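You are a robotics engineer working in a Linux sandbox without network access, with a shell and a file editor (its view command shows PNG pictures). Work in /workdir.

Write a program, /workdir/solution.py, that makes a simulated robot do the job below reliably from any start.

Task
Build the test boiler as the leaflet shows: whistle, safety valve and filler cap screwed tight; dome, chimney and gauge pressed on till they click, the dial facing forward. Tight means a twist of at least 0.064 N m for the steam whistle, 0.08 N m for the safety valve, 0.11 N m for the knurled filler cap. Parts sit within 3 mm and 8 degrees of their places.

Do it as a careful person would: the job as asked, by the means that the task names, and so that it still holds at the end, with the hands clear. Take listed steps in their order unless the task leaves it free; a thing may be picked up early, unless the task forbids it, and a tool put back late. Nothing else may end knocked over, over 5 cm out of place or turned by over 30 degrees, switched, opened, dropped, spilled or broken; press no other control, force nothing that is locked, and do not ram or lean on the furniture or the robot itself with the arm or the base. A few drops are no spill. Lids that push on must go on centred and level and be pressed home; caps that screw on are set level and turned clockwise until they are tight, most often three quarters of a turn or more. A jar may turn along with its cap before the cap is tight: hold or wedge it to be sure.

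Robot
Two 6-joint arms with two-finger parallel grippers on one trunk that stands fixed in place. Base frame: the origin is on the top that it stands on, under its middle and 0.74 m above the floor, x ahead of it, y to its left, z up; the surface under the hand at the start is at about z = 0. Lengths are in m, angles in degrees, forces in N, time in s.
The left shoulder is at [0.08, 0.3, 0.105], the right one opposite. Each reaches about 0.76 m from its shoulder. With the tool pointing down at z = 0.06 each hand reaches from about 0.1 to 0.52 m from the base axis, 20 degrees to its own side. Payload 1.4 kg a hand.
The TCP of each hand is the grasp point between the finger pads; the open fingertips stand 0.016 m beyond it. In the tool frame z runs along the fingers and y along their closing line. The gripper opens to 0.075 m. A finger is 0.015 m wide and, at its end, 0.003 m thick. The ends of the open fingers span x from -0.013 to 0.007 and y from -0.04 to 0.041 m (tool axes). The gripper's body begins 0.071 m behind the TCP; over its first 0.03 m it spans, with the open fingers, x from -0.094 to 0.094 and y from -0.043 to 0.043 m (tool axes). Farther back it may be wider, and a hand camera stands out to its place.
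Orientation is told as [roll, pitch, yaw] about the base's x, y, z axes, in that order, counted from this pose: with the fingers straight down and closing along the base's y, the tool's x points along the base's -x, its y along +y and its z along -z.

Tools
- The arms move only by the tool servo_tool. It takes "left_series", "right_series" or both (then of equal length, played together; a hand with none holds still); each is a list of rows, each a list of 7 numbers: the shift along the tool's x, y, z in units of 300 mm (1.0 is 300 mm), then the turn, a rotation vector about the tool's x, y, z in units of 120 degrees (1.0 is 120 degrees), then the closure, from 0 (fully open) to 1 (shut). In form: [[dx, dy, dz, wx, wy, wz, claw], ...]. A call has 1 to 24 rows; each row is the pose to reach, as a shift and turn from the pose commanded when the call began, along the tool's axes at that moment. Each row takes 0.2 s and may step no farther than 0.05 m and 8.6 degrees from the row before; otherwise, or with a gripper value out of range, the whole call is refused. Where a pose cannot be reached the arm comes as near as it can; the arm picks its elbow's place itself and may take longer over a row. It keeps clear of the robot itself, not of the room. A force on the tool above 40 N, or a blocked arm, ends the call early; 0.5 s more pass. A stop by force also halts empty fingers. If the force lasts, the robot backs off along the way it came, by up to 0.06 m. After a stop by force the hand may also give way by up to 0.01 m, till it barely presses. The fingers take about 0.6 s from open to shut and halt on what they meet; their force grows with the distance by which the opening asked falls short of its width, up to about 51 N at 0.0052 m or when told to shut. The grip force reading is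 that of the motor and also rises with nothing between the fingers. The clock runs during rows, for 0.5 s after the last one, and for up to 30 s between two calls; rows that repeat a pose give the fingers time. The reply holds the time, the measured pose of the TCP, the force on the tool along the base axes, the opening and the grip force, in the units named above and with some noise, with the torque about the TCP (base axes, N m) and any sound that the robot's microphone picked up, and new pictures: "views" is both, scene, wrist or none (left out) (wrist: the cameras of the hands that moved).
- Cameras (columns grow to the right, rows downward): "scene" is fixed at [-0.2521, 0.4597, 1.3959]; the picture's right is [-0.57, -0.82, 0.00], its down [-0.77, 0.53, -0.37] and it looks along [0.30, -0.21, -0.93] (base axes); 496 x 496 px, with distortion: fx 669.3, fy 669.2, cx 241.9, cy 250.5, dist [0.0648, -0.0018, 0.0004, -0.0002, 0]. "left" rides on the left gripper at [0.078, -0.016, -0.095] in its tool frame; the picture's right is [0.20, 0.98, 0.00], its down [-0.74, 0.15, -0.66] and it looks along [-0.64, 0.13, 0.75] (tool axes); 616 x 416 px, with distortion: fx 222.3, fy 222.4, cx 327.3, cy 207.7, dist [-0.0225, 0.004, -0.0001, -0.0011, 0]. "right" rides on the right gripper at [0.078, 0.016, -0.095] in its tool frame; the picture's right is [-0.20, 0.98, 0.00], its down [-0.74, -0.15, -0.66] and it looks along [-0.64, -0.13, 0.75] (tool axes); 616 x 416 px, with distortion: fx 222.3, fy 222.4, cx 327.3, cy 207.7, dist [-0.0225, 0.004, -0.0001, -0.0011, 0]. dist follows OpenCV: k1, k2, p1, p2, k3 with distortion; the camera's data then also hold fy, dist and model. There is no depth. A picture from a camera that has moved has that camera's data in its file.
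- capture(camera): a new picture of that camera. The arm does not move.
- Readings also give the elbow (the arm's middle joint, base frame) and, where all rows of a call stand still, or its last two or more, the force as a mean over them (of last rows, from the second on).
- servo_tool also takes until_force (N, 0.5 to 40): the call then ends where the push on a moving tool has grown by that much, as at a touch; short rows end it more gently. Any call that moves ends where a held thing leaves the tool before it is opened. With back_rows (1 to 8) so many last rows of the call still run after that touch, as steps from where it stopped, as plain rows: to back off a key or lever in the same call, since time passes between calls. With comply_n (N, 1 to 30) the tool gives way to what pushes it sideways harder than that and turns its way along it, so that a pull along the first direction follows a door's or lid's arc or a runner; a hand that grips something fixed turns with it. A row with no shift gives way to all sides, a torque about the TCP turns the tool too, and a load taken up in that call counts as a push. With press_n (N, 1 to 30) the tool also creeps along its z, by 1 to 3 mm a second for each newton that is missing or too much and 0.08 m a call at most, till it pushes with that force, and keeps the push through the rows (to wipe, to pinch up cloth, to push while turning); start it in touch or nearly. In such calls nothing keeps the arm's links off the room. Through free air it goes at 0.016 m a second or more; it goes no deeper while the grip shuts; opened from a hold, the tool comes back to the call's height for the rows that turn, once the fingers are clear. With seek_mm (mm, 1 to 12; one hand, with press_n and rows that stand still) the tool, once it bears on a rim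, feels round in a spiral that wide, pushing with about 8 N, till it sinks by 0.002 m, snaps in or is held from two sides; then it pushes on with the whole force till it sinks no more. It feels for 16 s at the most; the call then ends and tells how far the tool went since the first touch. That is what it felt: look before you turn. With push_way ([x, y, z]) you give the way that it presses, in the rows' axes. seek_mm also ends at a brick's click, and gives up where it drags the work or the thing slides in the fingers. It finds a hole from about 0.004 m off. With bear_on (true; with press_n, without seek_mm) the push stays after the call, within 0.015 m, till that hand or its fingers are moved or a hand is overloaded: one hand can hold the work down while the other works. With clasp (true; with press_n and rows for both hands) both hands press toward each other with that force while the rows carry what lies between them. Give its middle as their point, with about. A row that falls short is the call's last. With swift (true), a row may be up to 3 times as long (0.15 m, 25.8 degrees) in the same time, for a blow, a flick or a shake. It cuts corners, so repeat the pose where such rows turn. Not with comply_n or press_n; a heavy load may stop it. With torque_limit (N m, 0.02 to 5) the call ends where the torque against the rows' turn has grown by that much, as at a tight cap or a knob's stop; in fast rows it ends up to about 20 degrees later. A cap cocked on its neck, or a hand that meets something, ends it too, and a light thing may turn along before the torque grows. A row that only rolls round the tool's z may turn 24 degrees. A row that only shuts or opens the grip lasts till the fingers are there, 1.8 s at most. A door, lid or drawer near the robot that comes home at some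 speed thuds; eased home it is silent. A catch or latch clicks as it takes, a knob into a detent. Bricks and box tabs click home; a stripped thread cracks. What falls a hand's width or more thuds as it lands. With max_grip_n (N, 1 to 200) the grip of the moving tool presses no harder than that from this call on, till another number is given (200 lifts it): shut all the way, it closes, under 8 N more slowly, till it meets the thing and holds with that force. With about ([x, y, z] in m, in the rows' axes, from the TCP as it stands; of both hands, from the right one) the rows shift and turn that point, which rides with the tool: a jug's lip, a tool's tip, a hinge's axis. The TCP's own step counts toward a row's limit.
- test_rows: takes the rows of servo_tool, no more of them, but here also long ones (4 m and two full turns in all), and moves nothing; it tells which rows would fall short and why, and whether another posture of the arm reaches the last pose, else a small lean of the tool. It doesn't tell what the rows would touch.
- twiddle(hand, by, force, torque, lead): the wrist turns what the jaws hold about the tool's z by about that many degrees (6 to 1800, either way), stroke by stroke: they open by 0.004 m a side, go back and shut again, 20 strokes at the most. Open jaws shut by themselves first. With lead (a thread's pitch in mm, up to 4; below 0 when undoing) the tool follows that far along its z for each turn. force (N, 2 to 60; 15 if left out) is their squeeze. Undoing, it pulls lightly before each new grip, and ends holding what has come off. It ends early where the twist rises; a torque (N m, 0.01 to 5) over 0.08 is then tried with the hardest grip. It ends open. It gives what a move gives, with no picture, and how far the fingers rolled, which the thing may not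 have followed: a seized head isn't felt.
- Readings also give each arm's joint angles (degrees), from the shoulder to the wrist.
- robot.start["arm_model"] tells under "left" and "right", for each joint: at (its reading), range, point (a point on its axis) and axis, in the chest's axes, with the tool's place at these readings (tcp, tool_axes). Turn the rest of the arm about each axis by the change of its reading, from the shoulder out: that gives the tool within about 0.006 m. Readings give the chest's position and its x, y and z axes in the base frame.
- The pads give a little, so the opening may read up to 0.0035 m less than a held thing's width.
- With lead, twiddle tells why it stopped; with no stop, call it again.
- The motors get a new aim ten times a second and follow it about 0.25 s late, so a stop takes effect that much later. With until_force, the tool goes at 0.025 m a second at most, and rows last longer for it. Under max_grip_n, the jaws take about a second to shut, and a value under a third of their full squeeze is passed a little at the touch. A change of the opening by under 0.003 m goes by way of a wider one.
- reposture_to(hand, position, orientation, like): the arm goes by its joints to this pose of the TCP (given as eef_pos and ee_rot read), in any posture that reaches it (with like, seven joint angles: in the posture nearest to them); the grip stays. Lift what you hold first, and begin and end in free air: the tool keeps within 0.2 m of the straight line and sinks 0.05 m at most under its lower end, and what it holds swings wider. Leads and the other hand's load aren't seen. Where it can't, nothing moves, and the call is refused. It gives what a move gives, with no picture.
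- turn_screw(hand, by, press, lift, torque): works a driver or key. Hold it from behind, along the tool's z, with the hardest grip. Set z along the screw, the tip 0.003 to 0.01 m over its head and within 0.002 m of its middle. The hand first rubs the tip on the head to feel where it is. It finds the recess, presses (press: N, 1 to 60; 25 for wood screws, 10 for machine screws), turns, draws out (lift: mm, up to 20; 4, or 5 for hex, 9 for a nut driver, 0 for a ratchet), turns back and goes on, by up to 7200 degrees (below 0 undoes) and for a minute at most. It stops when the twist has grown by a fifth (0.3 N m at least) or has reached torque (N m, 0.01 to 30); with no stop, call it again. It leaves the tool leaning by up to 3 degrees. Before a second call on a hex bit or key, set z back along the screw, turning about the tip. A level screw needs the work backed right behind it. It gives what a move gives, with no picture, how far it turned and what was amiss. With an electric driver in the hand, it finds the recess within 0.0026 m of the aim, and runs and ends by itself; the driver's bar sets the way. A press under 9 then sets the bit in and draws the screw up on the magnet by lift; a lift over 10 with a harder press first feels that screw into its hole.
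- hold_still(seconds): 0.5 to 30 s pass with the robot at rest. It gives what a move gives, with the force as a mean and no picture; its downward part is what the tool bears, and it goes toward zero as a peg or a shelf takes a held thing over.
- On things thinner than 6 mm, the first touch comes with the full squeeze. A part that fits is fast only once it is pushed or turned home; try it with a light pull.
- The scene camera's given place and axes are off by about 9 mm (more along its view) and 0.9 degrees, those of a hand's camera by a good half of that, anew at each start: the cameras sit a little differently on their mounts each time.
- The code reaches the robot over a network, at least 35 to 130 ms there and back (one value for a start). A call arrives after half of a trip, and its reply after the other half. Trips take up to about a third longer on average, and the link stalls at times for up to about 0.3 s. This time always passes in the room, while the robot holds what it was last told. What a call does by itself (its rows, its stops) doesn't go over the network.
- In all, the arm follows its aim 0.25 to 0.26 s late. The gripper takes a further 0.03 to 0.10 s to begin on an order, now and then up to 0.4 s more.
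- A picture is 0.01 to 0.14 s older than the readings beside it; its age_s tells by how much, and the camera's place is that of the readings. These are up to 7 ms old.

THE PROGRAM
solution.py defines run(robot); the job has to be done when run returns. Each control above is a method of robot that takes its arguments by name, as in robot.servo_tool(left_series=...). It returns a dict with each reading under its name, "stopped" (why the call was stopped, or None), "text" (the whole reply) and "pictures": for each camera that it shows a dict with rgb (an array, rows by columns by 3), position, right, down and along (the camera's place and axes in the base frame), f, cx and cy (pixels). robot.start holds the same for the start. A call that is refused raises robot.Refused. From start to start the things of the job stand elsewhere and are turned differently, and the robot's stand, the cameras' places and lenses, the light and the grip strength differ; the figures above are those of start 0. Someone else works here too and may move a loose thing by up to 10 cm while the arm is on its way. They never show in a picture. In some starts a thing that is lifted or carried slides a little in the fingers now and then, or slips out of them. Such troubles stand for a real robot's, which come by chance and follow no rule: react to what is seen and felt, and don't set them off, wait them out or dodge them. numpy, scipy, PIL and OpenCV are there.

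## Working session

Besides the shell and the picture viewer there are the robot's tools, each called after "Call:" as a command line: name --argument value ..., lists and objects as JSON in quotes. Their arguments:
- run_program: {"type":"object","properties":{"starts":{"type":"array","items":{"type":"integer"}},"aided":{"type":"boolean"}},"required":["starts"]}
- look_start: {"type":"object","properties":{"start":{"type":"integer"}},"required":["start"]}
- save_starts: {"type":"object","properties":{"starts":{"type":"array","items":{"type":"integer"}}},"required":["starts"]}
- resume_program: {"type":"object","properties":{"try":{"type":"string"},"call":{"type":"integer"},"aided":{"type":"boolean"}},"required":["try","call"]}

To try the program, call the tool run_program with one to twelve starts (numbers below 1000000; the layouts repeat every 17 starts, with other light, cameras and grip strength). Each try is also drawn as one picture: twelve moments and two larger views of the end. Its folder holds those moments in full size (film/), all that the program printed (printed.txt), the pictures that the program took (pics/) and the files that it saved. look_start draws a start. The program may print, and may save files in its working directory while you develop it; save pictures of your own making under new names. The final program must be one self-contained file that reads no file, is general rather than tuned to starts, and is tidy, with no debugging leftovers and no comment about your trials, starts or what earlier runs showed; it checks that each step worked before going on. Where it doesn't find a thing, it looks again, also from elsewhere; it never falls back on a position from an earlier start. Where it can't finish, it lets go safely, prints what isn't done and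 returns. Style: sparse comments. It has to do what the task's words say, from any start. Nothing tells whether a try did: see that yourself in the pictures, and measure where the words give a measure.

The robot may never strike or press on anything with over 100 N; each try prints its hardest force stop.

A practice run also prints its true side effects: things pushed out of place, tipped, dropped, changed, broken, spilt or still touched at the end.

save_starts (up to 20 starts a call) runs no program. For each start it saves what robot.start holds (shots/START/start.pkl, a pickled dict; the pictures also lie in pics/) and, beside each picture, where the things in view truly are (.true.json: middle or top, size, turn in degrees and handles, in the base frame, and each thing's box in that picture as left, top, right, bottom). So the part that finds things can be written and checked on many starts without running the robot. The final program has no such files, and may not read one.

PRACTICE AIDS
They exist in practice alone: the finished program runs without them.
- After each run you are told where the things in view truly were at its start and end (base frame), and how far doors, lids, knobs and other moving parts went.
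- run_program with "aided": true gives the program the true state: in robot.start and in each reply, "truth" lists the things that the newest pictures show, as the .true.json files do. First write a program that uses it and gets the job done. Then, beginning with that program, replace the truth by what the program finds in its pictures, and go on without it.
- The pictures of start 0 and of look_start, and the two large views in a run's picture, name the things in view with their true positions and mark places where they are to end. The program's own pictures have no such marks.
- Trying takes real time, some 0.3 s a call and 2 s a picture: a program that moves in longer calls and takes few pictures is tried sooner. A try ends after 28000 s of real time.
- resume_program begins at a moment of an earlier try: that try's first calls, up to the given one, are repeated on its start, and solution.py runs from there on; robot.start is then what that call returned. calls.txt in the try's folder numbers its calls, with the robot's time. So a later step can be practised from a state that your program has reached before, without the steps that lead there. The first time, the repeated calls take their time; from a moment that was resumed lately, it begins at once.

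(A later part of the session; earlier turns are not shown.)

```bash
cd /workdir; ls; wc -l src/*.py dev/*.py; cat build.sh
```

```text
build.sh
dev
pics
runs
shots
solution.py
src
start0
tools_tab.py
v
   233 src/a_shapes.py
   175 src/b_vision.py
    97 src/c_world.py
   291 src/d_arm.py
   127 src/e_space.py
   124 src/f_parts.py
    96 src/h_step.py
    39 src/i_job.py
    11 dev/an.py
     4 dev/b1.py
    20 dev/b2.py
    12 dev/b3.py
    23 dev/ba1.py
    72 dev/base0.py
    23 dev/dry.py
    15 dev/e1.py
    19 dev/e2.py
    26 dev/e3.py
    23 dev/e4.py
     4 dev/ed.py
    23 dev/f1.py
     9 dev/f2.py
    17 dev/f3.py
    15 dev/f4.py
    11 dev/f5.py
    31 dev/f6.py
    20 dev/f7.py
    27 dev/f8.py
    29 dev/f9.py
    82 dev/fitlib.py
    12 dev/g1.py
    16 dev/g2.py
    26 dev/g3.py
    28 dev/g4.py
    14 dev/g5.py
    67 dev/harness.py
    18 dev/k1.py
    18 dev/mont.py
    33 dev/play.py
    13 dev/plot.py
     9 dev/reach.py
    48 dev/sfit.py
     7 dev/shorts.py
    11 dev/t1.py
    17 dev/t2.py
    10 dev/t3.py
    13 dev/t4.py
    13 dev/t5.py
   177 dev/vis0.py
    16 dev/x1.py
    18 dev/x2.py
    23 dev/x3.py
    16 dev/x4.py
    19 dev/x5.py
    10 dev/x6.py
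    24 dev/x7.py
    11 dev/x8.py
    20 dev/xlib.py
  2405 total
#!/bin/bash
# usage: build.sh [dev tail files...]; without arguments: the final program (no #DBG lines)
cd /workdir
if [ $# -eq 0 ]; then cat src/[a-z]_*.py | grep -v '#DBG' > solution.py; else cat src/[a-z]_*.py "$@" > solution.py; fi
python3 -m py_compile solution.py; rm -rf __pycache__
```

```bash
cd /workdir; cat src/a_shapes.py src/b_vision.py
```

```text
"""Builds the test boiler: burner, barrel, three screwed and three pressed fittings.

Known shapes are fitted to the edges in the hand cameras' pictures. One Kalman filter holds the places of all
things together with the errors of the arms, and the joints' friction is fed forward for fine moves.
"""
import heapq

import cv2
import numpy as np
from scipy.spatial.transform import Rotation

MM = 1e-3
DEG = np.pi / 180
EYE = np.eye(4)
DOWN = np.diag([-1., 1., -1., 1.])


class Trouble(Exception):
    pass


# ---------------------------------------------------------------- poses

def pose(R, p=(0, 0, 0)):
    T = np.eye(4)
    T[:3, :3], T[:3, 3] = R, p
    return T


def twist(v):
    return pose(cv2.Rodrigues(np.array(v[3:], float))[0], v[:3])


def untwist(T):
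    return np.r_[T[:3, 3], Rotation.from_matrix(T[:3, :3]).as_rotvec()]


def shift(x=0., y=0., z=0.):
    return pose(np.eye(3), (x, y, z))


def turn(x=0., y=0., z=0.):
    return twist([0, 0, 0, x, y, z])


def inv(T):
    return pose(T[:3, :3].T, -T[:3, :3].T @ T[:3, 3])


def apply(T, X):
    return np.asarray(X) @ T[:3, :3].T + T[:3, 3]


def between(A, B):
    return untwist(inv(A) @ B)


def adjoint(T):
    R = T[:3, :3]
    return np.block([[R, np.cross(T[:3, 3], R.T).T], [np.zeros((3, 3)), R]])


def heading(T):
    return np.arctan2(-T[0, 1], T[1, 1])


def wrap(angle, period=2 * np.pi):
    return (angle + period / 2) % period - period / 2


def norm(v):
    return np.linalg.norm(v, axis=-1)


def unit(v):
    return v / np.maximum(norm(v), 1e-12)[..., None]


def spread(shifts, turns):
    """Six standard deviations from millimetres and degrees."""
    return np.r_[np.broadcast_to(shifts, 3) * MM, np.broadcast_to(turns, 3) * DEG]


# ---------------------------------------------------------------- shapes, in millimetres

def box(stuff, xs, ys, zs):
    ring = np.array([[xs[i], ys[j]] for i, j in ((0, 0), (1, 0), (1, 1), (0, 1))], float)
    return (stuff, *(np.c_[ring, [z] * 4] for z in zs))


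def cone(stuff, radii, ends, at=(0, 0), axis=2, sides=24):
    a = np.arange(sides) * 2 * np.pi / sides
    ring = np.c_[np.cos(a), np.sin(a)] * (1 + 3.3 / sides ** 2 if sides > 6 else 1)
    rings = (np.c_[ring * r + at, [h] * sides] for r, h in zip(np.broadcast_to(radii, 2), ends))
    return (stuff, *(np.roll(r, axis + 1, 1) for r in rings))


def nut(flats, height):
    stuff, *rings = cone('brass', flats / np.sqrt(3), (0, height), sides=6)
    return (stuff, *(apply(turn(z=90 * DEG), ring) for ring in rings))


class Shape:
    """A union of convex prisms, with points sampled along their edges."""

    def __init__(self, solids, counts=None):
        parts, self.counts = [], []
        for k, (_, a, b) in enumerate(solids):
            n, a, b = len(a), a * MM, b * MM
            a1, b1, i = np.roll(a, -1, 0), np.roll(b, -1, 0), np.arange(n)
            normals = unit(np.vstack([np.cross(b1 - a, b - a1), np.cross(a, a1).sum(0), np.cross(b, b1).sum(0)]))
            on = np.vstack([(a + a1 + b + b1) / 4, a.mean(0), b.mean(0)])
            normals *= np.sign(((on - on[-2:].mean(0)) * normals).sum(1))[:, None]
            start, run = np.vstack([a, b, a]), np.vstack([a1 - a, b1 - b, b - a])
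            count = counts[k] if counts else np.maximum(1, np.round(norm(run) / MM)).astype(int)
            self.counts.append(count)
            e = np.repeat(np.arange(3 * n), count)
            step = run[e] / count[e, None]
            place = np.arange(len(e)) - (np.cumsum(count) - count)[e] + .5
            faces = np.c_[np.r_[i, i, i], np.r_[[n] * n, [n + 1] * n, (i - 1) % n]]
            parts.append((normals, (normals * on).sum(1), start[e] + step * place[:, None], step, normals[faces[e]]))
        self.normals, self.offsets, self.points, self.steps, self.flanks = map(np.concatenate, zip(*parts))
        sizes = [len(p[0]) for p in parts]
        self.first = np.cumsum(sizes) - sizes
        self.stuff = np.repeat([STUFFS.index(s[0]) for s in solids], sizes)
        self.sharp = (self.flanks[:, 0] * self.flanks[:, 1]).sum(1) < .85
        self.bounds = np.array([self.points.min(0) - MM, self.points.max(0) + MM])

    def cast(self, eye, rays):
        """Depth and face at which each ray enters the shape; depth 9 for a miss."""
        depth, face = np.full(len(rays), 9.), np.zeros(len(rays), int)
        slabs = (self.bounds - eye)[:, None] / (rays + 1e-12)
        near = slabs.min(0).max(1) < slabs.max(0).min(1)
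        if near.any():
            slope = (rays[near] @ self.normals.T + 1e-12).astype(np.float32)
            t = (self.offsets - self.normals @ eye).astype(np.float32) / slope
            entries = np.where(slope < 0, t, np.float32(-9))
            enter = np.maximum.reduceat(entries, self.first, 1)
            leave = np.minimum.reduceat(np.where(slope > 0, t, np.float32(9)), self.first, 1)
            enter[(enter > leave) | (enter < 0)] = 9
            depth[near] = least = enter.min(1)
            face[near] = (entries == least[:, None]).argmax(1)
        return depth, face

    def distance(self, points):
        """Lower bound of the distance of each point from the shape."""
        return np.maximum.reduceat(points @ self.normals.T - self.offsets, self.first, 1).min(1)


# Brightness, redness and yellowness of each material.
LOOKS = dict(black=(.75, 0, 0), wood=(1.15, .45, .1), table=(1.65, .17, .22), tray=(1.75, .02, .05),
             copper=(1.3, .55, .3), brass=(1.45, .2, .55), steel=(1.5, .02, .03), red=(1.2, 1., .05),
             white=(1.9, .02, .04), finger=(.9, .03, .03))
STUFFS = list(LOOKS)
COLOURS = np.array(list(LOOKS.values()))

WORKS_X, POST_AT, PLATE_Z, CRADLE_Z = -10.4, (119., -30.2), 12., 36.
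BUSH_Z, STUD_Z, COLLAR_Z = 68.5, 75.8, 52.
STUDS = dict(chimney=(-87.1, 8.1, 13.85), whistle=(-44.5, 2.4, 9.1), dome=(0., 10.65, 14.8), valve=(44.5, 3.4, 9.1),
             cap=(87.1, 4.5, 9.1))


def coarse(stuff, a, b):
    """The same solid with eight sides at most, grown to hold it."""
    if len(a) < 16:
        return stuff, a, b
    return (stuff, *(ring.mean(0) + 1.07 * (ring[::len(ring) // 8] - ring.mean(0)) for ring in (a, b)))


def skin(solids, pitch):
    """Points spread over the sides of the solids, in metres."""
    points = []
    for _, a, b in solids:
        for t in np.linspace(0, 1, int(norm(b - a).max() / pitch) + 2):
            ring = a + t * (b - a)
            for p, q in zip(ring, np.roll(ring, -1, 0)):
                points += list(np.linspace(p, q, int(norm(q - p) / pitch) + 1, endpoint=False))
    return np.array(points) * MM


def firebox_solids():
    solids = [box('wood', (-135, 135), (-52, 52), (0, PLATE_Z))]
    for s in (-1, 1):
        for xs, ys, zs in (((53, 89.6), (-26, 26), (PLATE_Z, CRADLE_Z)), ((86.6, 89.6), (-26, 26), (CRADLE_Z, 42.8)),
                           ((53, 89.6), (23, 26), (CRADLE_Z, 42.8)), ((53, 89.6), (-26, -23), (CRADLE_Z, 42.8)),
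                           ((-53, 53), (16, 26), (PLATE_Z, 16.6)), ((28, 31), (-16, 16), (PLATE_Z, 16.6))):
            solids.append(box('black', WORKS_X + s * np.array(xs), s * np.array(ys), zs))
    return solids + [cone('brass', 9, (PLATE_Z, 15.5), POST_AT), cone('copper', 3.2, (15.5, 47), POST_AT, sides=16),
                     cone('brass', 8, (47, COLLAR_Z), POST_AT), cone('brass', 3.55, (COLLAR_Z, 58.7), POST_AT),
                     cone('brass', (3.55, 2.3), (58.7, 60), POST_AT)]


def barrel_solids():
    shell = [('copper', 27.8, (-64, 103)), ('copper', (27.8, 25.3), (103, 105)), ('black', 28.1, (-104.6, -68))]
    shell += [('brass', 28.2, (x - 2, x + 2)) for x in (-65.9, -22.3, 22.3, 65.9)]
    solids = [cone(*ring, at=(0, 37.2), axis=0, sides=40) for ring in shell]
    solids.append(box('black', (-85.7, 85.7), (-21, 21), (0, 17)))
    for name, (x, stud, bush) in STUDS.items():
        solids += [cone('black' if name == 'chimney' else 'brass', bush, (57, BUSH_Z), (x, 0)),
                   cone('copper' if stud > 6 else 'brass', stud, (BUSH_Z, STUD_Z), (x, 0))]
    return solids


def finger_solids(gap):
    sections = ((16, 5.4, -5.7, 0, 3), (-10.9, 6.2, -28.5, .6, 7), (-53.9, 6.3, -67.3, 3.5, 24.5))
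    solids = []
    for s in (-1, 1):
        rings = [box('', (back, front), (s * (gap / 2 + inner), s * (gap / 2 + outer)), (z,))[1]
                 for z, front, back, inner, outer in sections]
        solids += [('finger', a, b) for a, b in zip(rings, rings[1:])]
    return solids


SOLIDS = dict(
    leaflet=[('white', *(np.array([[x, -96, 0], [x, 96, 0], [x, 38, 265]], float) for x in (-210, 210)))],
    firebox=firebox_solids(),
    barrel=barrel_solids(),
    burner=[box('brass', (-27, 27), (-15, 15), (0, 15.3)), box('white', (-25.5, 25.5), (-13.3, 13.3), (15.3, 16)),
            *(cone('black', .7, (16, 16.02), (5 * i, 5 * j - 7.5), sides=8) for i in range(-4, 5) for j in range(4))],
    whistle=[nut(14, 10.2), cone('brass', 3, (10.2, 14.5), sides=12), cone('steel', 5.95, (14.5, 35.8)),
             cone('steel', (5.95, 3), (35.8, 39))],
    valve=[nut(15.6, 10.7), cone('brass', 7.2, (10.7, 16.2)), cone('black', 4.8, (16.2, 28), sides=12),
           cone('red', 7, (28, 32))],
    cap=[nut(18.3, 9.6), cone('brass', 10.7, (9.6, 19))],
    dome=[cone('brass', 14.8, (0, 17.4)), cone('brass', (14.8, 13.1), (17.4, 22.5)), cone('brass', (13.1, 7), (22.5, 28))],
    chimney=[cone('black', 13.9, (0, .9)), cone('black', (13.9, 10.8), (.9, 3.9)), cone('black', 10.8, (3.9, 64)),
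             cone('copper', (11.1, 13.9), (64, 72)), cone('black', 8, (72, 72.02))],
    gauge=[nut(15.5, 10.2), cone('brass', 3, (10.2, 15), sides=12), cone('brass', 15.4, (-6.5, 5.4), (29.4, 0), axis=1),
           cone('white', 14.6, (-6.7, -6.5), (29.4, 0), axis=1)])
SHAPES = {name: Shape(solids) for name, solids in SOLIDS.items()}
HULLS = {name: Shape([coarse(*s) for s in solids if norm(s[2] - s[1]).max() > .5]) for name, solids in SOLIDS.items()}


# ---------------------------------------------------------------- pictures

class Picture:
    def __init__(self, shot):
        self.rgb = shot['rgb']
        self.size = np.array(self.rgb.shape[1::-1])
        self.focal = np.array([shot['f'], shot.get('fy', shot['f'])])
        self.centre = np.array([shot['cx'], shot['cy']])
        self.lens = np.array(shot.get('dist', np.zeros(5)), float)
        axes = np.array([shot['right'], shot['down'], shot['along']]).T
        self.given = pose(Rotation.from_matrix(axes).as_matrix(), shot['position'])
        r, g, b = np.moveaxis(self.rgb.astype(np.float32) / 255, 2, 0)
        self.look = np.dstack([2 * np.sqrt(.3 * r + .59 * g + .11 * b + .02),
                               2 * (r - g) / (r + g + .15), 1.2 * (g - b) / (g + b + .15)])
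        self.hidden = np.zeros(self.rgb.shape[:2], bool)
        self.slopes = {}

    def project(self, X):
        x, y = np.moveaxis(np.clip(X[..., :2] / np.maximum(X[..., 2:], 1e-3), -2.5, 2.5), -1, 0)
        k1, k2, p1, p2, k3 = self.lens
        r2 = x * x + y * y
        g = 1 + r2 * (k1 + r2 * (k2 + r2 * k3))
        return np.stack([x * g + 2 * p1 * x * y + p2 * (r2 + 2 * x * x),
                         y * g + 2 * p2 * x * y + p1 * (r2 + 2 * y * y)], -1) * self.focal + self.centre

    def rays(self, pixels):
        u = cv2.undistortPoints((np.reshape(pixels, (-1, 1, 2)) - self.centre) / self.focal, np.eye(3), self.lens)
        return unit(np.c_[u[:, 0], np.ones(len(u))])

    def shows(self, pixels):
        u = np.clip(pixels.round().astype(int), 0, self.size - 1)
        return ((u > 2) & (u < self.size - 3)).all(-1) & ~self.hidden[u[..., 1], u[..., 0]]

    def sample(self, pixels):
        return cv2.remap(self.look, pixels.astype(np.float32), None, cv2.INTER_LINEAR, borderMode=cv2.BORDER_REPLICATE)

    def gradients(self, blur):
        """Blurred unit gradients of the three channels, and their direction regardless of sign."""
        if blur not in self.slopes:
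            smooth = cv2.GaussianBlur(self.look, (0, 0), .8)
            gx, gy = (cv2.Sobel(smooth, cv2.CV_32F, dx, 1 - dx) / 8 for dx in (1, 0))
            size = np.sqrt((gx ** 2 + gy ** 2).sum(2, keepdims=True) + .04 ** 2)
            gx, gy = gx / size, gy / size
            g = np.dstack([gx, gy, (gx ** 2 - gy ** 2).sum(2), 2 * (gx * gy).sum(2)])
            g[self.hidden] = 0
            g = cv2.GaussianBlur(g, (0, 0), blur) * np.float32(np.hypot(1, blur / 1.5))
            g[[0, -1]] = g[:, [0, -1]] = 0
            self.slopes[blur] = g
        return self.slopes[blur]


class Outline:
    """The edges that a shape at T (in the camera's frame) shows, with other shapes around it."""

    def __init__(self, picture, shape, T, others=(), ground='table'):
        self.picture, self.T = picture, T
        facing = ((inv(T)[:3, 3] - shape.points)[:, None] * shape.flanks).sum(2) > 0
        i = np.flatnonzero((facing[:, 0] ^ facing[:, 1]) | (facing[:, 0] & shape.sharp))
        X = apply(T, shape.points[i])
        pixels = picture.project(X)
        along = picture.project(apply(T, shape.points[i] + shape.steps[i])) - pixels
        keep = (X[:, 2] > .015) & picture.shows(pixels) & (i * .618034 % 1 < norm(along) / 1.5)
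        i, X, pixels, across = i[keep], X[keep], pixels[keep], unit(along[keep, ::-1] * [1, -1])
        n = len(i)
        depth, stuff, normal = np.full(3 * n, 9.), np.full(3 * n, STUFFS.index(ground)), np.zeros((3 * n, 3))
        if n:
            rays = np.vstack([unit(X), picture.rays(pixels - .6 * across), picture.rays(pixels + .6 * across)])
            for other, at in [(shape, T), *others]:
                d, face = other.cast(inv(at)[:3, 3], rays @ at[:3, :3])
                near = d < depth
                depth[near], stuff[near] = d[near], other.stuff[face[near]]
                normal[near] = other.normals[face[near]] @ at[:3, :3].T
        depth, stuff, normal = depth.reshape(3, n), stuff.reshape(3, n), normal.reshape(3, n, 3)
        keep = (stuff[1] != stuff[2]) | ((normal[1] * normal[2]).sum(1) < .85) | (abs(depth[1] - depth[2]) > .008)
        keep &= depth[0] > norm(X) - .4 * MM
        self.index, self.pixels, self.across = i[keep], pixels[keep], across[keep]
        self.points = shape.points[self.index]
        change = COLOURS[stuff[2, keep]] - COLOURS[stuff[1, keep]]
        self.change, self.contrast = unit(change), np.clip(norm(change) / .5, .2, 1)

    def __len__(self):
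        return len(self.index)

    def flow(self):
        """Pixel motion of each edge point for the six motions of the shape."""
        moved = [self.picture.project(apply(self.T @ twist(e * 1e-5), self.points)) for e in np.eye(6)]
        return (np.stack(moved, 2) - self.pixels[..., None]) / 1e-5

    def peaks(self, reach):
        """Offsets and weights of the picture's strongest edges across each edge point."""
        s = np.arange(-reach - .5, reach + .51, .5)
        line = self.pixels[:, None] + s[:, None] * self.across[:, None]
        aside = self.across[:, None, ::-1] * [.8, -.8]
        look = sum(self.picture.sample(line + k * aside) for k in (-1, 0, 1)) / 3
        slope = look[:, 2:] - look[:, :-2]
        size = norm(slope)
        agrees = np.clip(.35 + (slope * self.change[:, None]).sum(2) / (size + 1e-6), .03, 1)
        agrees = np.where(self.change.any(1)[:, None], agrees, .7)
        a, b, c = size[:, :-2], size[:, 1:-1], size[:, 2:]
        weight = ((b >= a) & (b > c)) * agrees[:, 1:-1] * b ** 2 / (b ** 2 + .09 ** 2)
        offset = s[2:-2] + .5 * np.clip((a - c) / (2 * (a - 2 * b + c) - 1e-9), -.5, .5)
        best = np.argsort(-weight, 1)[:, :6]
        return np.take_along_axis(offset, best, 1), np.take_along_axis(weight, best, 1)

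    def rate(self, pixels, pick, blur):
        """How well the picked edge points match the picture when moved to each row of pixels."""
        n, d = self.across[pick], self.change[pick]
        wanted = np.c_[.6 * d * n[:, :1], .6 * d * n[:, 1:], .4 * (n[:, 0] ** 2 - n[:, 1] ** 2), .8 * n[:, 0] * n[:, 1]]
        u = np.clip(pixels + .5, 0, self.picture.size - 1).astype(int)
        found = self.picture.gradients(blur)[u[..., 1], u[..., 0]]
        return found.reshape(len(u), -1) @ wanted.astype(np.float32).ravel() / len(pick)

    def some(self, count):
        return np.unique(np.linspace(0, len(self) - 1, count).astype(int))


def pull(offsets, weights, moved, width):
    near = weights * np.exp(-.5 * ((offsets - moved[:, None]) / width) ** 2)
    total = near.sum(1)
    return (near * offsets).sum(1) / (total + 1e-9), np.minimum(total, 1)


class Fit:
    """Moves a shape from `start` onto the picture's edges, under a prior around `expected`."""

    def __init__(self, draw, start, expected, cov, widths):
        self.T, self.score, self.count, self.merit = start, 0., 0, -np.inf
        prior = np.linalg.inv(cov)
        for width in widths:
            edges = draw(self.T)
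            if len(edges) < 12:
                self.score = 0.
                return
            offsets, weights = edges.peaks(int(2 * width + 2))
            J = np.einsum('nij,ni->nj', edges.flow(), edges.across)
            away, x = between(expected, self.T), np.zeros(6)
            for k in range(6):
                target, hit = pull(offsets, weights, J @ x, width * (1 - .06 * k))
                trust = hit / (hit + .15) * .15 / min(width, 1.5) ** 2
                self.info = J.T @ (J * trust[:, None])
                x = np.linalg.solve(self.info + prior, J.T @ (trust * target) - prior @ away)
            self.T, self.score, self.count = self.T @ twist(x), np.average(hit, weights=edges.contrast), len(edges)
        self.surprise = np.sqrt((away + x) @ prior @ (away + x))
        self.merit = self.score - .004 * self.surprise ** 2


def track(draw, expected, cov):
    """Searches the likely poses along the directions that show most, then refines the best of them."""
    edges = draw(expected)
    if len(edges) < 12:
        return Fit(draw, expected, expected, cov, [1])
    pick, root = edges.some(120), np.linalg.cholesky(cov)
    flow = edges.flow()[pick] @ root
    power, ways = np.linalg.eigh(np.einsum('nij,nik->jk', flow, flow) / len(pick))
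    reach = 3 * np.sqrt(np.maximum(power, 0))
    if reach[-1] < 2.5:
        return Fit(draw, expected, expected, cov, (1.2, .8))
    pitch = 1.5
    while np.prod(2 * np.round(reach / pitch) + 1) > 20000:
        pitch *= 1.2
    axes = [np.linspace(-3, 3, 2 * n + 1) if n else [0.] for n in np.round(reach / pitch).astype(int)]
    z = np.stack(np.meshgrid(*axes, indexing='ij'), -1).reshape(-1, 6) @ ways.T
    z = z[norm(z) < 4.2]
    blur, moves = max(1., round(pitch * .6)), flow.reshape(-1, 6).T
    rates = np.concatenate([edges.rate(edges.pixels[pick] + (part @ moves).reshape(len(part), -1, 2), pick, blur)
                            for part in np.array_split(z, len(z) // 2000 + 1)]) - .003 * norm(z) ** 2
    widths = [w for w in (5, 3.2, 2) if w < 1.2 * pitch] + [1.4, 1., .8]
    fits, top = [], rates.max()
    while len(fits) < 3 and rates.max() >= top - .2 * abs(top):
        best = z[rates.argmax()]
        fits.append(Fit(draw, expected @ twist(root @ best), expected, cov, widths))
        rates[norm((z - best) @ ways * reach / 3) < 2 * pitch] = -9
    return max(fits, key=lambda fit: fit.merit)
```

```bash
cd /workdir; cat src/c_world.py src/d_arm.py
```

```text
# ---------------------------------------------------------------- what is known

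class Thing:
    """A rigid thing whose pose is held relative to a parent: an arm, another thing, or the room."""

    def __init__(self, world, name, T, doubt, parent=None, ground='table'):
        self.world, self.name, self.shape, self.hull = world, name, SHAPES.get(name), HULLS.get(name)
        self.local, self.parent, self.ground = T, parent, ground
        self.slot = world.enter(self, doubt)

    @property
    def pose(self):
        return self.parent.pose @ self.local if self.parent else self.local

    def jacobian(self):
        A = adjoint(inv(self.local)) @ self.parent.jacobian() if self.parent else np.zeros((6, len(self.world.cov)))
        A[:, self.slot] += np.eye(6)
        return A

    def nudge(self, error):
        self.local = self.local @ twist(error)

    def loosen(self, doubt, frame=EYE):
        """Adds doubt, given along the axes of a frame that rides on the thing."""
        G = adjoint(frame) * doubt
        self.world.cov[self.slot, self.slot] += G @ G.T

    def forget(self, T, doubt, parent=None):
        self.local, self.parent = T, parent
        self.world.cov[self.slot] = self.world.cov[:, self.slot] = 0
        self.loosen(doubt)

    def attach(self, parent):
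        self.local, A = self.world.relation(parent, self)
        F = np.eye(len(self.world.cov))
        F[self.slot] = A
        self.world.cov, self.parent = F @ self.world.cov @ F.T, parent


class World:
    def __init__(self):
        self.cov, self.members, self.things = np.zeros((0, 0)), [], {}

    def enter(self, member, doubt):
        n = len(self.cov)
        self.cov = np.pad(self.cov, (0, len(doubt)))
        self.cov[n:, n:] = np.diag(np.square(doubt))
        self.members.append(member)
        return slice(n, len(self.cov))

    @staticmethod
    def relation(frame, thing):
        """Pose of a thing in another's frame (None: the room), and how it depends on the filter's errors."""
        if frame is None:
            return thing.pose, thing.jacobian()
        T = inv(frame.pose) @ thing.pose
        return T, thing.jacobian() - adjoint(inv(T)) @ frame.jacobian()

    def nudge(self, error):
        for member in self.members:
            member.nudge(error[member.slot])

    def measure(self, A, residual, noise):
        gain = self.cov @ A.T @ np.linalg.inv(A @ self.cov @ A.T + np.diag(np.square(noise)))
        self.nudge(gain @ residual)
        self.shrink(gain @ A @ self.cov)

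    def shrink(self, amount):
        self.cov = self.cov - (amount + amount.T) / 2

    def assume(self, frame, thing, T, noise, point=EYE):
        """Takes in that a point of the thing lies at T in the frame; infinite noise leaves that freedom alone."""
        now, A = self.relation(frame, thing)
        known = np.isfinite(noise)
        self.measure((adjoint(inv(point)) @ A)[known], between(now @ point, T)[known], noise[known])

    def spot(self, picture, camera, thing, extras=(), least=.25):
        """Fits a thing in a picture and takes the fit in if it is good."""
        T, A = self.relation(camera, thing)
        view = inv(camera.pose)
        others = [(t.shape, view @ t.pose) for t in self.things.values() if t is not thing] + list(extras)
        middle = shift(*thing.shape.bounds.mean(0))
        ray = unit(inv(T @ middle)[:3, 3]) * .5 * MM * (1 + .04 / norm(np.ptp(thing.shape.bounds, axis=0)))
        floor = adjoint(middle) @ np.c_[np.diag(spread(.12, .08)), np.r_[ray, 0, 0, 0]]
        cov = A @ self.cov @ A.T + floor @ floor.T
        fit = track(lambda at: Outline(picture, thing.shape, at, others, thing.ground), T, cov)
        fit.good = fit.score > least and fit.surprise < 6
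        if fit.good:
            link = self.cov @ A.T
            gain = link @ np.linalg.inv(cov)
            goal = T @ twist(A @ gain @ between(T, fit.T))
            self.nudge(gain @ between(T, fit.T))
            self.nudge(gain @ between(inv(camera.pose) @ thing.pose, goal))
            self.shrink(link @ fit.info @ np.linalg.inv(np.eye(6) + cov @ fit.info) @ link.T)
        return fit


# ---------------------------------------------------------------- arms

FULL_GAP = 75 * MM
DRAG = np.array([.55, .9, 1.1, 1.1, 1., .95]) * DEG
STIFFNESS = np.array([80, 80, 80, 10, 10, 10])
BACKLASH, SPARE = .2 * DEG, 4 * DEG
# Doubts on: joint offsets, sag, backlash, two terms of eccentricity, the base, the tool and a local remainder.
ARM_DOUBT = np.r_[[.03] * 6, [.08] * 6, [.003] * 6, [.008] * 12, spread(9, .5), spread(5, 1), spread(.7, .18)]
LOCAL = slice(42, 48)


class Chain:
    def __init__(self, start, name):
        model, chest = start['arm_model'][name], np.array(start['chest position'])
        self.real = norm(np.array(model['axis'])) > .5
        self.zero, self.limits = (np.array(model[key])[self.real] * DEG for key in ('at', 'range'))
        self.points = np.array(model['point'])[self.real] + chest
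        self.axes = unit(np.array(model['axis'])[self.real])
        self.tool = pose(Rotation.from_matrix(np.array(model['tool_axes']).T).as_matrix(), model['tcp'] + chest)

    def links(self, q):
        T, frames = EYE, []
        for point, axis, angle in zip(self.points, self.axes, q - self.zero):
            R = cv2.Rodrigues(axis * angle)[0]
            T = T @ pose(R, point - R @ point)
            frames.append(T)
        return np.array(frames)

    def forward(self, q):
        """The tool's pose and its Jacobian along the tool's own axes."""
        frames = self.links(q)
        T = frames[-1] @ self.tool
        axes = np.einsum('nij,nj->ni', frames[:, :3, :3], self.axes)
        levers = T[:3, 3] - np.einsum('nij,nj->ni', frames[:, :3, :3], self.points) - frames[:, :3, 3]
        return T, np.c_[np.cross(axes, levers) @ T[:3, :3], axes @ T[:3, :3]].T

    def inverse(self, goal, q, margin=0.):
        """Joint angles near q that reach the goal, or None."""
        low, high = (self.limits + [margin, -margin]).T
        scale, last = np.array([1, 1, 1, .2, .2, .2]), np.inf
        for _ in range(40):
            T, J = self.forward(q)
            error, J = between(T, goal) * scale, J * scale[:, None]
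            if norm(error) < 1e-5 and (low <= q).all() and (q <= high).all():
                return q
            if abs(norm(error) - last) < 1e-3 * norm(error):
                break
            last = norm(error)
            step = np.linalg.solve(J.T @ J + 1e-5 * np.eye(6), J.T @ error)
            q = np.clip(q + step * min(1, .4 / (abs(step).max() + 1e-12)), low, high)
        return None


class Arm:
    """One arm with its hand and camera. `pose` is where the tool truly is, as far as the filter knows."""

    def __init__(self, robot, world, name):
        self.robot, self.world, self.name = robot, world, name
        self.chain = Chain(robot.start, name)
        self.errors = np.zeros(len(ARM_DOUBT))
        self.slot = world.enter(self, ARM_DOUBT)
        self.q = np.array(robot.start[name + '_joint angles'])[self.chain.real] * DEG
        self.slack, self.way, self.drag = np.zeros(6), np.zeros(6), DRAG.copy()
        self.drag_cov = np.tile(np.diag([.1, .2]) ** 2 * DEG ** 2, (6, 1, 1))
        self.load, self.lift = None, 0.
        self.read(robot.start)
        self.aim, self.opening = self.q.copy(), self.gap
        self.picture = Picture(robot.start['pictures'][name])
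        self.camera = Thing(world, 'camera', inv(self.chain.forward(self.q)[0]) @ self.picture.given, spread(5, .35), self)
        foot = shift(*self.chain.points[0, :2])
        raised = (foot @ shift(r, 0, z) @ turn(y=-lean * DEG) @ DOWN
                  for r in (.15, .2, .27, .36) for z, lean in ((.1, 0), (.15, 0), (.19, 15), (.24, 30)))
        self.cruising = [q for q in map(self.posture, raised) if q is not None]

    def read(self, reply):
        R = Rotation.from_euler('xyz', reply[self.name + '_ee_rot'], degrees=True).as_matrix()
        rough = np.array(reply[self.name + '_joint angles'])[self.chain.real] * DEG
        T, J = self.chain.forward(rough)
        weight = 1 / spread(.04, .04)
        miss = between(T, pose(R, reply[self.name + '_eef_pos']) @ DOWN)
        rows = np.vstack([J * weight[:, None], np.eye(6) / (.15 * DEG)])
        q = rough + np.linalg.lstsq(rows, np.r_[miss * weight, np.zeros(6)], rcond=None)[0]
        self.drift(norm(q - self.q))
        self.reply, self.q, self.gap = reply, q, reply[self.name + '_finger_gap']
        self.force = np.array(reply[self.name + '_wrist_force'])

    def drift(self, travel):
        """The local remainder of the arm's error fades as the joints move."""
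        keep = np.exp(-travel / (50 * DEG))
        i = np.arange(self.slot.start, self.slot.stop)[LOCAL]
        self.errors[LOCAL] *= keep
        self.world.cov[i] *= keep
        self.world.cov[:, i] *= keep
        self.world.cov[i, i] += (1 - keep ** 2) * ARM_DOUBT[LOCAL] ** 2

    def nudge(self, error):
        self.errors += error

    def causes(self, q, slack):
        T, J = self.chain.forward(q)
        up = T[2, :3]
        return np.array([np.ones(6), up @ J[:3] + np.cross([-.044, 0, -.15], up) @ J[3:], slack, np.sin(q), np.cos(q)])

    def bent(self, q, slack):
        T, J = self.chain.forward(q + (self.errors[:30].reshape(5, 6) * self.causes(q, slack)).sum(0))
        return twist(self.errors[30:36]) @ T @ twist(self.errors[36:42] + self.errors[LOCAL]), J

    @property
    def pose(self):
        return self.bent(self.q, self.slack)[0]

    def jacobian(self):
        T, J = self.bent(self.q, self.slack)
        A = np.zeros((6, len(self.world.cov)))
        A[:, self.slot] = np.hstack([*(J * c for c in self.causes(self.q, self.slack)), adjoint(inv(T)), np.eye(6), np.eye(6)])
        return A

    def solve(self, goal, q, slack=None, margin=1.5 * DEG):
        """Joint readings near q at which the tool truly is at the goal, or None."""
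        for leeway in (-10 * DEG, -10 * DEG, margin):
            flaw = inv(self.bent(q, self.slack if slack is None else slack)[0]) @ self.chain.forward(q)[0]
            q = self.chain.inverse(goal @ flaw, q, leeway)
            if q is None:
                break
        return q

    def posture(self, goal):
        """Joint readings for a goal anywhere, with some travel to spare, or None."""
        away = goal[:3, 3] + [-.044, 0, -.15] @ goal[:3, :3].T - self.chain.points[0]
        bearing = np.arctan2(away[1], away[0])
        q = np.array([-bearing, 10 * DEG, 110 * DEG, 60 * DEG, 90 * DEG, wrap(heading(goal) - bearing)])
        return self.solve(goal, q, np.zeros(6), SPARE) if abs(q[5]) < 135 * DEG and norm(away) < .62 else None

    def need(self, goal, near=None):
        q = self.solve(goal, self.q if near is None else near, np.zeros(6))
        if q is None:
            raise Trouble(f'the {self.name} arm cannot reach its goal')
        return q

    def line(self, goals, pace=1., q=None):
        """Joint path along straight lines through the goals, or None."""
        q = self.q if q is None else q
        here, path = self.bent(q, self.slack)[0], []
        for goal in goals:
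            step = between(here, goal)
            count = int(max(norm(step[:3]) / .03, norm(step[3:]) / (6 * DEG)) / pace) + 1
            for k in range(1, count + 1):
                q = self.solve(here @ twist(step * k / count), q)
                if q is None:
                    return None
                path.append(q)
            here = goal
        return path

    def series(self, aims):
        origin, claw = self.chain.forward(self.aim)[0], float(np.clip(1 - self.opening / FULL_GAP, 0, 1))
        rows = [np.zeros(6)]
        for aim in aims:
            row = between(origin, self.chain.forward(aim)[0])
            if norm(row[3:] - rows[-1][3:]) > np.pi:
                row[3:] -= 2 * np.pi * unit(row[3:])
            rows.append(row)
        return {self.name + '_series': [[*map(float, row / spread(300, 120)), claw] for row in rows[1:]]}

    def allows(self, path):
        """Asks the robot whether it would follow the path without meeting itself."""
        pick = np.unique(np.linspace(0, len(path) - 1, 24).round().astype(int))
        return 'fall short:' not in self.robot.test_rows(**self.series([path[i] for i in pick]))['text']

    def send(self, aims, **options):
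        """Plays joint aims as rows, cut into allowed steps and calls. True if all of them ran."""
        rows, waiting = [self.aim], [np.clip(aim, *(self.chain.limits + [.3 * DEG, -.3 * DEG]).T) for aim in aims]
        while waiting:
            step = between(self.chain.forward(rows[-1])[0], self.chain.forward(waiting[0])[0])
            if norm(step[:3]) < .048 and norm(step[3:]) < 8.3 * DEG:
                rows.append(waiting.pop(0))
            else:
                waiting.insert(0, (rows[-1] + waiting[0]) / 2)
        while len(rows) > 1:
            turned = np.cumsum(abs(np.diff(rows[:25], axis=0)).sum(1))
            count = 24 if np.ptp(rows[:25], axis=0).sum() < 2 else max(1, int((turned < 2).sum()))
            self.read(self.robot.servo_tool(**self.series(rows[1:count + 1]), **options))
            rows = rows[min(count, len(rows) - 1):]
            self.aim = rows[0]
            if self.reply['stopped'] or 'as far as the arm can' in self.reply['text']:
                self.lose_aim()
                return False
        return True

    def lose_aim(self):
        self.aim = self.q.copy()
        self.drag_cov[:, 0, :] = self.drag_cov[:, :, 0] = 0
        self.drag_cov[:, 0, 0] = self.drag ** 2

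    def strain(self, q):
        """How far the joints must be led to give the upward force `lift` at the load."""
        if not self.lift:
            return np.zeros(6)
        T, J = self.bent(q, self.slack)
        point = apply(self.load.local, self.load.shape.bounds.mean(0))
        return self.lift * (T[2, :3] @ J[:3] + np.cross(point, T[2, :3]) @ J[3:]) / STIFFNESS

    def drive(self, path, rest=2, free=True, **options):
        """Follows a joint path, leading each joint by its friction; free moves also teach that friction."""
        q, slack, aims = self.q, self.slack, []
        lead, way = .6 * np.clip(self.aim - self.strain(q) - q, -self.drag, self.drag), np.zeros(6)
        for target in path:
            moving = abs(target - q) > .02 * DEG
            way = np.where(moving, np.sign(target - q), way)
            lead = np.where(moving, way * self.drag, lead)
            slack = np.clip(slack + (target - q) * moving / BACKLASH, -1, 1)
            q = np.where(moving, target, q)
            aims.append(q + lead + self.strain(q))
        before = self.q
        done = self.send(aims + aims[-1:] * rest, **options)
        self.slack = np.clip(self.slack + (self.q - before) / BACKLASH, -1, 1) if len(path) == 1 or not done else slack
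        if done and free:
            self.learn(way, way != 0, norm(self.q - before), .25 * DEG)
        return done

    def learn(self, way, moved, travel, noise):
        """Updates each joint's friction, and the aim that the motors are taken to hold."""
        self.aim, lag = self.aim.copy(), self.aim - self.strain(self.q) - self.q
        for j, cov in enumerate(self.drag_cov):
            cov += np.eye(2) * (.025 * DEG + .002 * travel) ** 2
            if moved[j]:
                h = np.array([1, -way[j]])
                gain = cov @ h / (h @ cov @ h + noise ** 2)
                offset, more = gain * (way[j] * self.drag[j] - lag[j])
                self.aim[j] += offset
                self.drag[j] = np.clip(self.drag[j] + more, .5 * DRAG[j], 2 * DRAG[j])
                cov -= np.outer(gain, h @ cov)

    def dither(self, q, size=1.7, free=True, **options):
        """Rocks the joints about q with a fading swing, which leaves them there in spite of their friction."""
        J = self.chain.forward(q)[1]
        sways = [np.array([1, a, b, c, d, 1]) * self.drag for a in (1, -1) for b in (1, -1) for c in (1, -1) for d in (1, -1)]
        sway = min(sways, key=lambda s: norm(J[:3] @ s))
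        swings = np.repeat(np.linspace(size, .3, 11) * (-1) ** np.arange(11), 2)
        middle = q + self.strain(q)
        done = self.send([middle + swing * sway for swing in swings] + [middle], **options)
        self.slack = np.zeros(6)
        if done and free:
            self.learn(np.zeros(6), np.ones(6), 0, .07 * DEG)
        return done

    def follow(self, path, **options):
        if path is None:
            raise Trouble(f'the {self.name} arm finds no way to its goal')
        last = path[-2] if len(path) > 1 else self.q
        if abs(path[-1] - last).max() > 1.5 * DEG:
            path = [*path[:-1], last + .8 * (path[-1] - last), path[-1]]
        return self.drive(path, **options)

    def move(self, *goals, pace=1., **options):
        return self.follow(self.line(goals, pace), **options)

    def miss(self, goal):
        error = between(self.pose, goal)
        return max(norm(error[:3]), norm(error[3:]) * .06)

    def settle(self, goal, within=.4 * MM, tries=3):
        if self.miss(goal) > 3 * MM:
            self.move(goal)
        for _ in range(tries):
            if self.miss(goal) < within:
                break
            self.dither(self.need(goal))

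    def grip(self, opening, force=200):
        self.opening = opening
        return self.send([self.aim] * 3, max_grip_n=force)

    def fingers(self):
        return Shape(finger_solids(self.gap / MM))

    def calibrate(self):
        """Finds the camera's place on the hand from the fingers in its picture."""
        self.picture.hidden[305:] = True
        fingers = Thing(self.world, 'fingers', EYE, spread(.1, .05), self)
        fingers.shape = self.fingers()
        return self.world.spot(self.picture, self.camera, fingers)

    def look(self, *things):
        """Takes a picture and fits these things in it, the largest first."""
        self.picture = Picture(self.robot.capture(camera=self.name)['pictures'][self.name])
        self.picture.hidden[305:] = True
        extras = [(self.fingers(), inv(self.camera.local))]
        return [self.world.spot(self.picture, self.camera, thing, extras) for thing in things]
```

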